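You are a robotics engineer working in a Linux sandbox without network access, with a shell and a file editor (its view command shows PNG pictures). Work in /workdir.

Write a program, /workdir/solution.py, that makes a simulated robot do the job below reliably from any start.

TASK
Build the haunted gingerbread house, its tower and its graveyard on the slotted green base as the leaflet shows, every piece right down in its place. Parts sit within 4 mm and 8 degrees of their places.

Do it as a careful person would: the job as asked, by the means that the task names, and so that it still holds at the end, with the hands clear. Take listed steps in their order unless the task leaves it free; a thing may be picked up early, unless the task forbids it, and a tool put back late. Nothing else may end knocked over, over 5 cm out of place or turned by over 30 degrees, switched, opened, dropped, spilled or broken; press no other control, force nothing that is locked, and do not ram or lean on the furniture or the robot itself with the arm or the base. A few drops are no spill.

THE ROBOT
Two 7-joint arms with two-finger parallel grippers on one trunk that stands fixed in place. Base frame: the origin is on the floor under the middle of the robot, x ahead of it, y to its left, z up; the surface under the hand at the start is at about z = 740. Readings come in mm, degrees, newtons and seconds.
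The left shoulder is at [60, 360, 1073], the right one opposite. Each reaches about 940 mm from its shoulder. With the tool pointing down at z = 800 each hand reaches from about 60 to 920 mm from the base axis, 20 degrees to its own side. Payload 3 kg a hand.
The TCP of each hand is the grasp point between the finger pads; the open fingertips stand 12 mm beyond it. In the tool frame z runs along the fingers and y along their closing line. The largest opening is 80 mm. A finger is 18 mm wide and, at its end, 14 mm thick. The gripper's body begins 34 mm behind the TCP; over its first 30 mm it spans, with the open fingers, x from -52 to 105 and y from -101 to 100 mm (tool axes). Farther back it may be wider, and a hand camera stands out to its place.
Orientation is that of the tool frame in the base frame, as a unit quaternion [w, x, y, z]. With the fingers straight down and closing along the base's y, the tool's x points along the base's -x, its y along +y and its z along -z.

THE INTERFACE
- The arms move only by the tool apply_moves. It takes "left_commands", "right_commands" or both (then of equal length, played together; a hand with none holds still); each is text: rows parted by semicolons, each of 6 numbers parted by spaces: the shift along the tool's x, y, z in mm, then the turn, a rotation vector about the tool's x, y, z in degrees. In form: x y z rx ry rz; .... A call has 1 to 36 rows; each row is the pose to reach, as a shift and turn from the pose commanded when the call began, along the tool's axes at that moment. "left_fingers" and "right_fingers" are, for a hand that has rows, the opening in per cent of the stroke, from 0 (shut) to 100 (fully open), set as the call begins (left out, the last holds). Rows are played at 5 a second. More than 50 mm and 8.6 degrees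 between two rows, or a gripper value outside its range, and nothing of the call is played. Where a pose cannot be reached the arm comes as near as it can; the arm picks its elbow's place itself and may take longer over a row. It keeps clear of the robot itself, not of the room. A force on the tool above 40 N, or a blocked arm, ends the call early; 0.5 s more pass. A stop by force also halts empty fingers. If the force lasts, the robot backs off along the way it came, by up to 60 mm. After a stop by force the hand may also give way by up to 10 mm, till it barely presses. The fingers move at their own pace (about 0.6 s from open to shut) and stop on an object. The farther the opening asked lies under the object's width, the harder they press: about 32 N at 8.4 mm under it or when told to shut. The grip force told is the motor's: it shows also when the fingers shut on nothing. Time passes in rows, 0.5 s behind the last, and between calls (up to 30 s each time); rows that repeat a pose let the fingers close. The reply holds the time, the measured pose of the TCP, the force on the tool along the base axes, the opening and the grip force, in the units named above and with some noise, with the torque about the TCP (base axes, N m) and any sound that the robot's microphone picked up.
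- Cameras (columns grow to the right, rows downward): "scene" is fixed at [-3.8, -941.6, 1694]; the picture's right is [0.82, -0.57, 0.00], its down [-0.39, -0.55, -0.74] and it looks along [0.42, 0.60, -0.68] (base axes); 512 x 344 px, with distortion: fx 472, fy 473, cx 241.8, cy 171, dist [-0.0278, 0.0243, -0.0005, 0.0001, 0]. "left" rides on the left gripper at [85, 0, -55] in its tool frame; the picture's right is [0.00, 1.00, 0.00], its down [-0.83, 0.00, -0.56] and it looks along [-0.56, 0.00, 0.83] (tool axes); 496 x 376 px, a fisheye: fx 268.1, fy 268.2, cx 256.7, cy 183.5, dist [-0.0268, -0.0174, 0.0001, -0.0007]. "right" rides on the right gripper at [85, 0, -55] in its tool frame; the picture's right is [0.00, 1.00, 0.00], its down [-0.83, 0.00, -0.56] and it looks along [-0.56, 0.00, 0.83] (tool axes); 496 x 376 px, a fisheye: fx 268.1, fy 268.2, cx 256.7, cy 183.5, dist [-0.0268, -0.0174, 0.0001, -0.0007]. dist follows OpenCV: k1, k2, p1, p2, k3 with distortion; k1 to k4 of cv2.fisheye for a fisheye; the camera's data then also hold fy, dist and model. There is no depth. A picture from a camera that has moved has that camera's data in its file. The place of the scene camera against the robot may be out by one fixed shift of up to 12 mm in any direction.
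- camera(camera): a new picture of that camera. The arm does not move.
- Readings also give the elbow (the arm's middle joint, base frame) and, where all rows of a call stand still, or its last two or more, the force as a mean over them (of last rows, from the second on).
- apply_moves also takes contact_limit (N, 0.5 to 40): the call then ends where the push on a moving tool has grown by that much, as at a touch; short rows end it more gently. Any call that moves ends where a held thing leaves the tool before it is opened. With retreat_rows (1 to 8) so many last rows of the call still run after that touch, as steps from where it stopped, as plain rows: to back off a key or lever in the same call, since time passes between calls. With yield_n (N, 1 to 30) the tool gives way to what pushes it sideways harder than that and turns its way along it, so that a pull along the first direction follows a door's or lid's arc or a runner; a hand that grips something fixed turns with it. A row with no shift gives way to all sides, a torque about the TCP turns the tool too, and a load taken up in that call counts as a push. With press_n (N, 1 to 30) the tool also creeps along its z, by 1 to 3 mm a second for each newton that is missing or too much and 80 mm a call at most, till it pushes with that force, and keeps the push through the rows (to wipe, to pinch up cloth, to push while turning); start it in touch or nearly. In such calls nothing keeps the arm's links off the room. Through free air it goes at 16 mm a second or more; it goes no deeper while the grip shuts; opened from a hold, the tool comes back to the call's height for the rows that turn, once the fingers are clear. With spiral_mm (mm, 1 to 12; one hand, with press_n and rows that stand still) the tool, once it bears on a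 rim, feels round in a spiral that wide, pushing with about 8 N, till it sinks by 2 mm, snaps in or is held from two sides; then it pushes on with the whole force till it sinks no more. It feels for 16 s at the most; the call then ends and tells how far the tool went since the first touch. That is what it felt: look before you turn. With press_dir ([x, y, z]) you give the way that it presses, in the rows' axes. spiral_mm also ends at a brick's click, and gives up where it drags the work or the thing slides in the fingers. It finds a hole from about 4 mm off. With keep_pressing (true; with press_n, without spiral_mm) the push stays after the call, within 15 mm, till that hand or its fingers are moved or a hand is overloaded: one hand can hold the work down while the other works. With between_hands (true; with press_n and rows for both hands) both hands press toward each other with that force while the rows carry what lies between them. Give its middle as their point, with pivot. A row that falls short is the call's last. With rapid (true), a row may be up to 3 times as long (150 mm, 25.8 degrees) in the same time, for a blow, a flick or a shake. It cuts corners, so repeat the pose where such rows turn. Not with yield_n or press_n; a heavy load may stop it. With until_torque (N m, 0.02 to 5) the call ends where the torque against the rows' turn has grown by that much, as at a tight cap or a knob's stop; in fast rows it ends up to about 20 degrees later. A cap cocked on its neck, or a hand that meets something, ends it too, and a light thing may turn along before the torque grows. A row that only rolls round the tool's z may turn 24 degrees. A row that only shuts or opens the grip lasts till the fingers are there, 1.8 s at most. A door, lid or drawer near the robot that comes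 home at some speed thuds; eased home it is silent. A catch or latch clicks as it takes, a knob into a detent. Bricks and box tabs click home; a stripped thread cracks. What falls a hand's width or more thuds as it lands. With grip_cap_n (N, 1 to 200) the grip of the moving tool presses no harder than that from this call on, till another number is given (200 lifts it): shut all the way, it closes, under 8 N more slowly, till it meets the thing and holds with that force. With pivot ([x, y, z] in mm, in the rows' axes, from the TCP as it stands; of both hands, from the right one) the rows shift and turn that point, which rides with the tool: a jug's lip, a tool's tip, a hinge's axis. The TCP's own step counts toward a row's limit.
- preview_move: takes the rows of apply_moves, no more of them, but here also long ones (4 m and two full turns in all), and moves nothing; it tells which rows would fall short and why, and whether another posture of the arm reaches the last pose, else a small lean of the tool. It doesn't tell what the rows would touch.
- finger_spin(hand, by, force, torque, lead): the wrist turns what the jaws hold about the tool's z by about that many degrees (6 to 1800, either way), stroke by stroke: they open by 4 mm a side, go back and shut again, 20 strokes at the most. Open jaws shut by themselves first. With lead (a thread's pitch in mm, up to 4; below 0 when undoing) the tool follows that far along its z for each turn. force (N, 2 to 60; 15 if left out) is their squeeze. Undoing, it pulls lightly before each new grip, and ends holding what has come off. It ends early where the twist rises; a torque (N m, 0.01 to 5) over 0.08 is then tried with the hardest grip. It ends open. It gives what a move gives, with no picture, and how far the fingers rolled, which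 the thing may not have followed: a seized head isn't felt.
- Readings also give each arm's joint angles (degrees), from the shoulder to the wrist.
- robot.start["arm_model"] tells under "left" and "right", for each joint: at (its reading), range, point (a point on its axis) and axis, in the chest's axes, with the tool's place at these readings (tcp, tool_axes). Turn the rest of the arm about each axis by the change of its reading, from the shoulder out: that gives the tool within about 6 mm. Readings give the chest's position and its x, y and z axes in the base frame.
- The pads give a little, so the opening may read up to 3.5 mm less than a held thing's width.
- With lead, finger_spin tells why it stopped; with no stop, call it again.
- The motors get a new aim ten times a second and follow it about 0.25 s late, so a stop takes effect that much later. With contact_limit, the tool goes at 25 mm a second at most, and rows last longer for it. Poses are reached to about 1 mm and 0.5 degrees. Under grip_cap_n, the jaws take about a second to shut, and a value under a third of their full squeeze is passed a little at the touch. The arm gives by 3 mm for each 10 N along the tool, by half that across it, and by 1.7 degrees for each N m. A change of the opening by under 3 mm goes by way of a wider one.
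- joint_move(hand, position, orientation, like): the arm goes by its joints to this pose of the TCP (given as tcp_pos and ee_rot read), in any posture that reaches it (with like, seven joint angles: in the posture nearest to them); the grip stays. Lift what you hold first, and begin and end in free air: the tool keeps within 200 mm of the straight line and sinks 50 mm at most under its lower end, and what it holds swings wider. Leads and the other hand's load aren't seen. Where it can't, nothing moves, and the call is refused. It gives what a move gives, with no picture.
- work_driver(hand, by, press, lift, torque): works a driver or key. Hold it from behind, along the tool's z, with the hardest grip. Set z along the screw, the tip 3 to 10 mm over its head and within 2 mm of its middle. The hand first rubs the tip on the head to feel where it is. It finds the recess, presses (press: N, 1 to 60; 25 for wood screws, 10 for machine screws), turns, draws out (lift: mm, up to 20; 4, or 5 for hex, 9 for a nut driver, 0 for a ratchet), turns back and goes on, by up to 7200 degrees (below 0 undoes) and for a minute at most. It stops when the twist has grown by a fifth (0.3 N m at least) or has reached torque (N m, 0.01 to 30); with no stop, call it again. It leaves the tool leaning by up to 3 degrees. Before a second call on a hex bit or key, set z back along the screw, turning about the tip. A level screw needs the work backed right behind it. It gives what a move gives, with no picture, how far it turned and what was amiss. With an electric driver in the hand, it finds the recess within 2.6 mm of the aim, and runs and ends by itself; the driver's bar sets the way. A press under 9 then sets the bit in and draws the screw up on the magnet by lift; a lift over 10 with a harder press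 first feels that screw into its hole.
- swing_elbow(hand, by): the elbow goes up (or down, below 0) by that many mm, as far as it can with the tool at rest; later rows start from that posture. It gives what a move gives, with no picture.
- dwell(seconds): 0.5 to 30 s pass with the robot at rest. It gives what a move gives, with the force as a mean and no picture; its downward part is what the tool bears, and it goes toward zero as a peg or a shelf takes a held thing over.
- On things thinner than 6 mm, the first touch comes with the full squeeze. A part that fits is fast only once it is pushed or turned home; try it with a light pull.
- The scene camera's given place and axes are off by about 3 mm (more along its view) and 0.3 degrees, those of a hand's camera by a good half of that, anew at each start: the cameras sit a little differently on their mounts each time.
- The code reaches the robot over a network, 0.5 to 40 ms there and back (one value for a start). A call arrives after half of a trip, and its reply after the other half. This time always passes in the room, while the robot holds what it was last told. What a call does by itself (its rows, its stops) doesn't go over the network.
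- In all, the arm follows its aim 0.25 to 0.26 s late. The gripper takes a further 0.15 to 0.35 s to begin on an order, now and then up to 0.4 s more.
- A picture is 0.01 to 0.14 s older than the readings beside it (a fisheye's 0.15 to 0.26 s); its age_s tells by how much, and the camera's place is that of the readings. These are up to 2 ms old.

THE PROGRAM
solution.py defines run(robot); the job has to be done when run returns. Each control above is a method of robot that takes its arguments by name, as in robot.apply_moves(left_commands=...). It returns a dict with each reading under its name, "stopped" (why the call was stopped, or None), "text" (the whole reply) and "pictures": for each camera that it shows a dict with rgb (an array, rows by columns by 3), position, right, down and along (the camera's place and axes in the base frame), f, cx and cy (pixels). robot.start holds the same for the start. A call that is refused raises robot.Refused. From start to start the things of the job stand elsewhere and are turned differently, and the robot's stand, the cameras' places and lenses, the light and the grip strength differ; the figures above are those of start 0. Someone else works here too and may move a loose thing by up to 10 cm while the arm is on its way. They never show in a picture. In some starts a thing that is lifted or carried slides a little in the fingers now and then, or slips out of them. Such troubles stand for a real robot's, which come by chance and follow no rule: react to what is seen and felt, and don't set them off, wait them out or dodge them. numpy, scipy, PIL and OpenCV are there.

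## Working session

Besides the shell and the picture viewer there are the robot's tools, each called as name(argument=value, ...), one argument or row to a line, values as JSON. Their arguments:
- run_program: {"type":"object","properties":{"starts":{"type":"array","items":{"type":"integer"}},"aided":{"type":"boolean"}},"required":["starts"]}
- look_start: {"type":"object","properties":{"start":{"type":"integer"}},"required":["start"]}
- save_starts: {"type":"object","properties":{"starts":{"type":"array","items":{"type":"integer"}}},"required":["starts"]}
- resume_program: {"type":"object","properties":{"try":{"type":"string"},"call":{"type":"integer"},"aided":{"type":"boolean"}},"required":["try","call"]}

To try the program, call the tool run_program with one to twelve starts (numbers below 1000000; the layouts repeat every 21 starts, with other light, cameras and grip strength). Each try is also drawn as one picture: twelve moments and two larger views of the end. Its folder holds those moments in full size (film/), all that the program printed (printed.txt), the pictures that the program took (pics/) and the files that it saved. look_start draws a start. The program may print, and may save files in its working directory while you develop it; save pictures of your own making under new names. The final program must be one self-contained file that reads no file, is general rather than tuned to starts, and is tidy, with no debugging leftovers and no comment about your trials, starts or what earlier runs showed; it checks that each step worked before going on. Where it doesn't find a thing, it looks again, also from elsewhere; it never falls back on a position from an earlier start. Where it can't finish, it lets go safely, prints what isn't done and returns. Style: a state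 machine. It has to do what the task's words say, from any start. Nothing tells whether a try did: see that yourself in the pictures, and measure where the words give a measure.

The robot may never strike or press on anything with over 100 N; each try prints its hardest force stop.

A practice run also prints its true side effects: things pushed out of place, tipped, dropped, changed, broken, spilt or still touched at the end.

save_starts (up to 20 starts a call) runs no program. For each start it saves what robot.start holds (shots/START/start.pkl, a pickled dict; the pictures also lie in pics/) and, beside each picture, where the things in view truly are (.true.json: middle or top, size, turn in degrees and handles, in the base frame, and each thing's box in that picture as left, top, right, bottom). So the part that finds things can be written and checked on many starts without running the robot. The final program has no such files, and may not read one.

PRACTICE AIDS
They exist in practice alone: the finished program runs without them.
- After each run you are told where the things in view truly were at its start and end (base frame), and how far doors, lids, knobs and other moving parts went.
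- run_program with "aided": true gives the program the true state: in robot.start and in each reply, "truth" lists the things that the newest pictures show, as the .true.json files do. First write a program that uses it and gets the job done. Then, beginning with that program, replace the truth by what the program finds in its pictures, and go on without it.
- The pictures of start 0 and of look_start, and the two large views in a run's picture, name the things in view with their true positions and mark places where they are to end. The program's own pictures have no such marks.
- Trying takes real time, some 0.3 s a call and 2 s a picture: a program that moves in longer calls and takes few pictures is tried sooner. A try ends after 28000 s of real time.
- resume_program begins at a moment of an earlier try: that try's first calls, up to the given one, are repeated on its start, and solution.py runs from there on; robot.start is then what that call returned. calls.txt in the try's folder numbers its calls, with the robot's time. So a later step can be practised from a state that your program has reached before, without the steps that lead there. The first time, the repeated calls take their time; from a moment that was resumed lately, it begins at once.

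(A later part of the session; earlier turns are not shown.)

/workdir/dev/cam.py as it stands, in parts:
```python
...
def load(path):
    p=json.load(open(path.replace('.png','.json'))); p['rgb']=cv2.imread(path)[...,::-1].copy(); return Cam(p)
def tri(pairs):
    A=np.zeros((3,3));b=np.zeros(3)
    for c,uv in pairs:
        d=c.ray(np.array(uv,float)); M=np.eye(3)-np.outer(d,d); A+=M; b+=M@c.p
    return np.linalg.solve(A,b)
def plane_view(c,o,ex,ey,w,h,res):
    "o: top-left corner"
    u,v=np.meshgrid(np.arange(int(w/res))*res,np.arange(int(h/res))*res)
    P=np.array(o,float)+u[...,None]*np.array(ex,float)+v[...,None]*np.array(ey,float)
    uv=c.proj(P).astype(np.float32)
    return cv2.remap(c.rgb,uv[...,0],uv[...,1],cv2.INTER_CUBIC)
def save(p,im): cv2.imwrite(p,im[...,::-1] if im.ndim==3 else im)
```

View /workdir/dev/a.png

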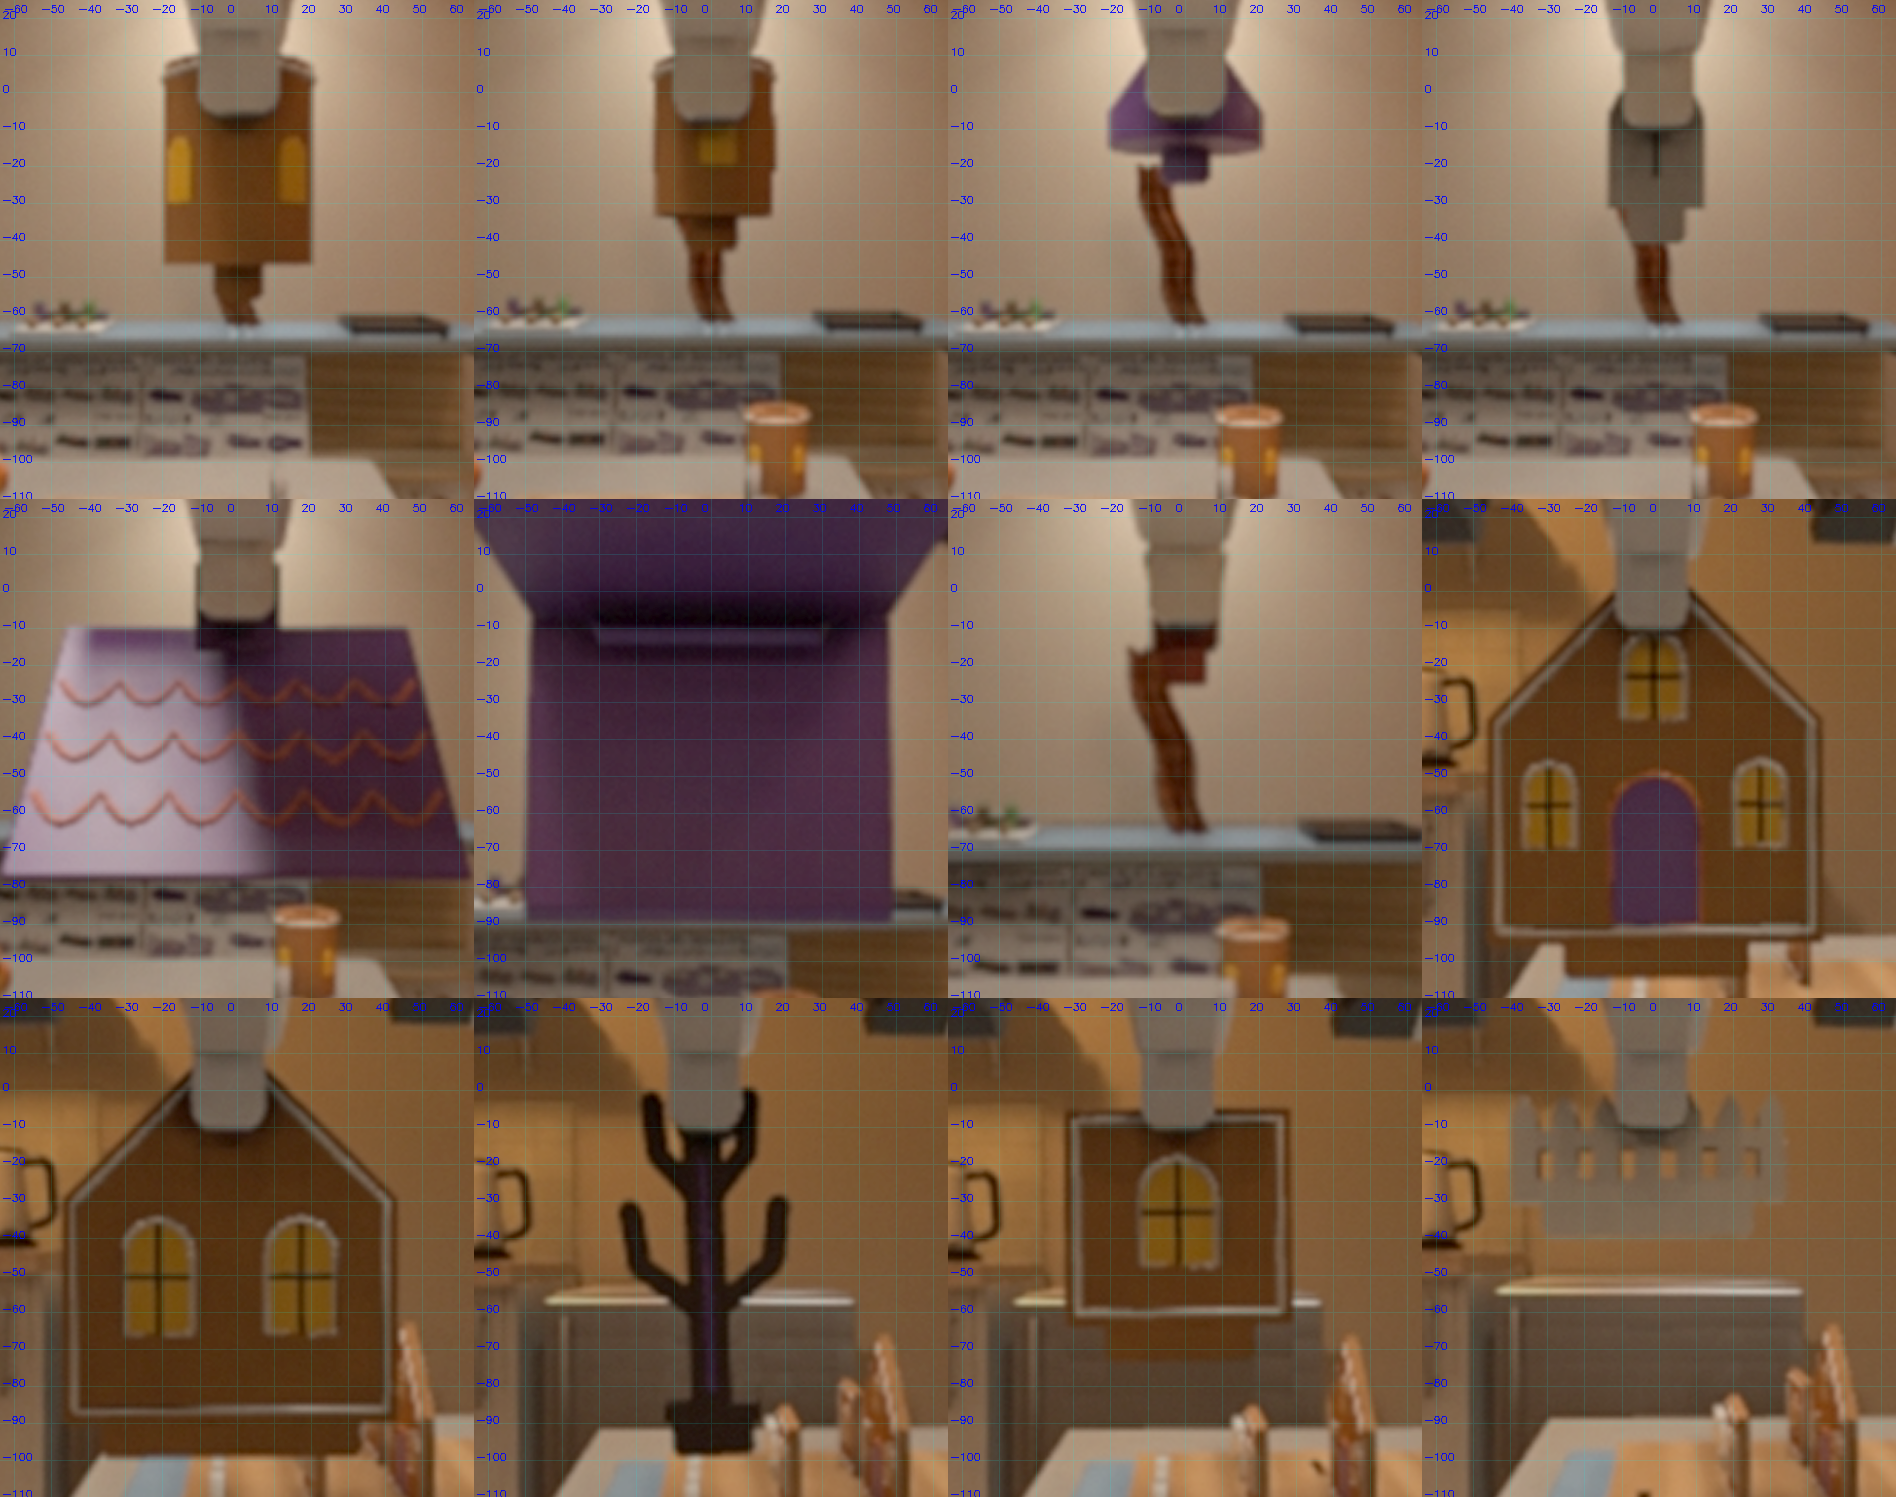

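```bash
cd /workdir
python3 - <<'E'
import sys,glob; sys.path.insert(0,'/workdir/dev')
from cam import *
def g(f,T,ex,ey,w,t,b,res,st=10):
    c=load(f); T=np.array(T,float);ex=np.array(ex,float);ey=np.array(ey,float)
    im=plane_view(c,T-ex*w+ey*t,ex,-ey,2*w,t-b,res)
    im=np.ascontiguousarray((255*(im/255.)**.7).astype(np.uint8)); ov=im.copy()
    for x in range(-w//st*st,w+1,st):
        u=int((x+w)/res); cv2.line(ov,(u,0),(u,2000),(0,255,255)); cv2.putText(im,str(x),(u-10,12),0,.35,(0,0,255))
    for z in range(b//st*st,t+1,st):
        v=int((t-z)/res); cv2.line(ov,(0,v),(2000,v),(0,255,255)); cv2.putText(im,str(z),(2,v),0,.35,(0,0,255))
    return cv2.addWeighted(im,.87,ov,.13,0)
P='/workdir/runs/006_start21/pics/'; Q='/workdir/runs/009_start28/pics/'
L=json.load(open('/workdir/runs/009_start28/log.json'))
T=np.array(L[5]['t'][0])
a=g(Q+'082_left.png',T+[0,46,-68.9],[-1,0,0],[0,0,1],64,80,-10,.2)
def side(f,T,w,t,b,res):
    c=load(f); d=np.array(T)-c.p; d[2]=0; d/=np.linalg.norm(d); return g(f,T,[d[1],-d[0],0],[0,0,1],w,t,b,res)
b=side(P+'062_right.png',[499,-231,752],32,80,-10,.2)
cs=[load(P+n+'_right.png') for n in('068','071','074')]
pk=tri([(cs[0],[495-(1722-1488),375-(908-752)]),(cs[1],[495-253,375-(1286-1128)]),(cs[2],[495-(870-496),375-(1375-1128)])]); print('pumpkin stem top',pk)
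c_=side(P+'068_right.png',[pk[0],pk[1],740],32,80,-10,.2)
d=side(P+'043_right.png',[602,-516,740],32,80,-10,.2)
a1=np.deg2rad(174)
e=g(P+'039_right.png',[673,-524,752],[1,0,0],[0,1,0],32,45,-45,.2)
top=np.hstack([a,b,c_,d,e])
k=g(P+'003_right.png',[630,-92,764.5],[0,-1,0],[1,0,0],480,200,-220,.5,20)
l=g(P+'084_left.png',[630,-92,764.5],[0,-1,0],[1,0,0],480,200,-220,.5,20)
k[:,:700]=l[:,:700]
save('/workdir/dev/a.png',np.vstack([top,k]))
E
```

```text
pumpkin stem top [ 451.25881566 -157.90877219  775.43779539]
```

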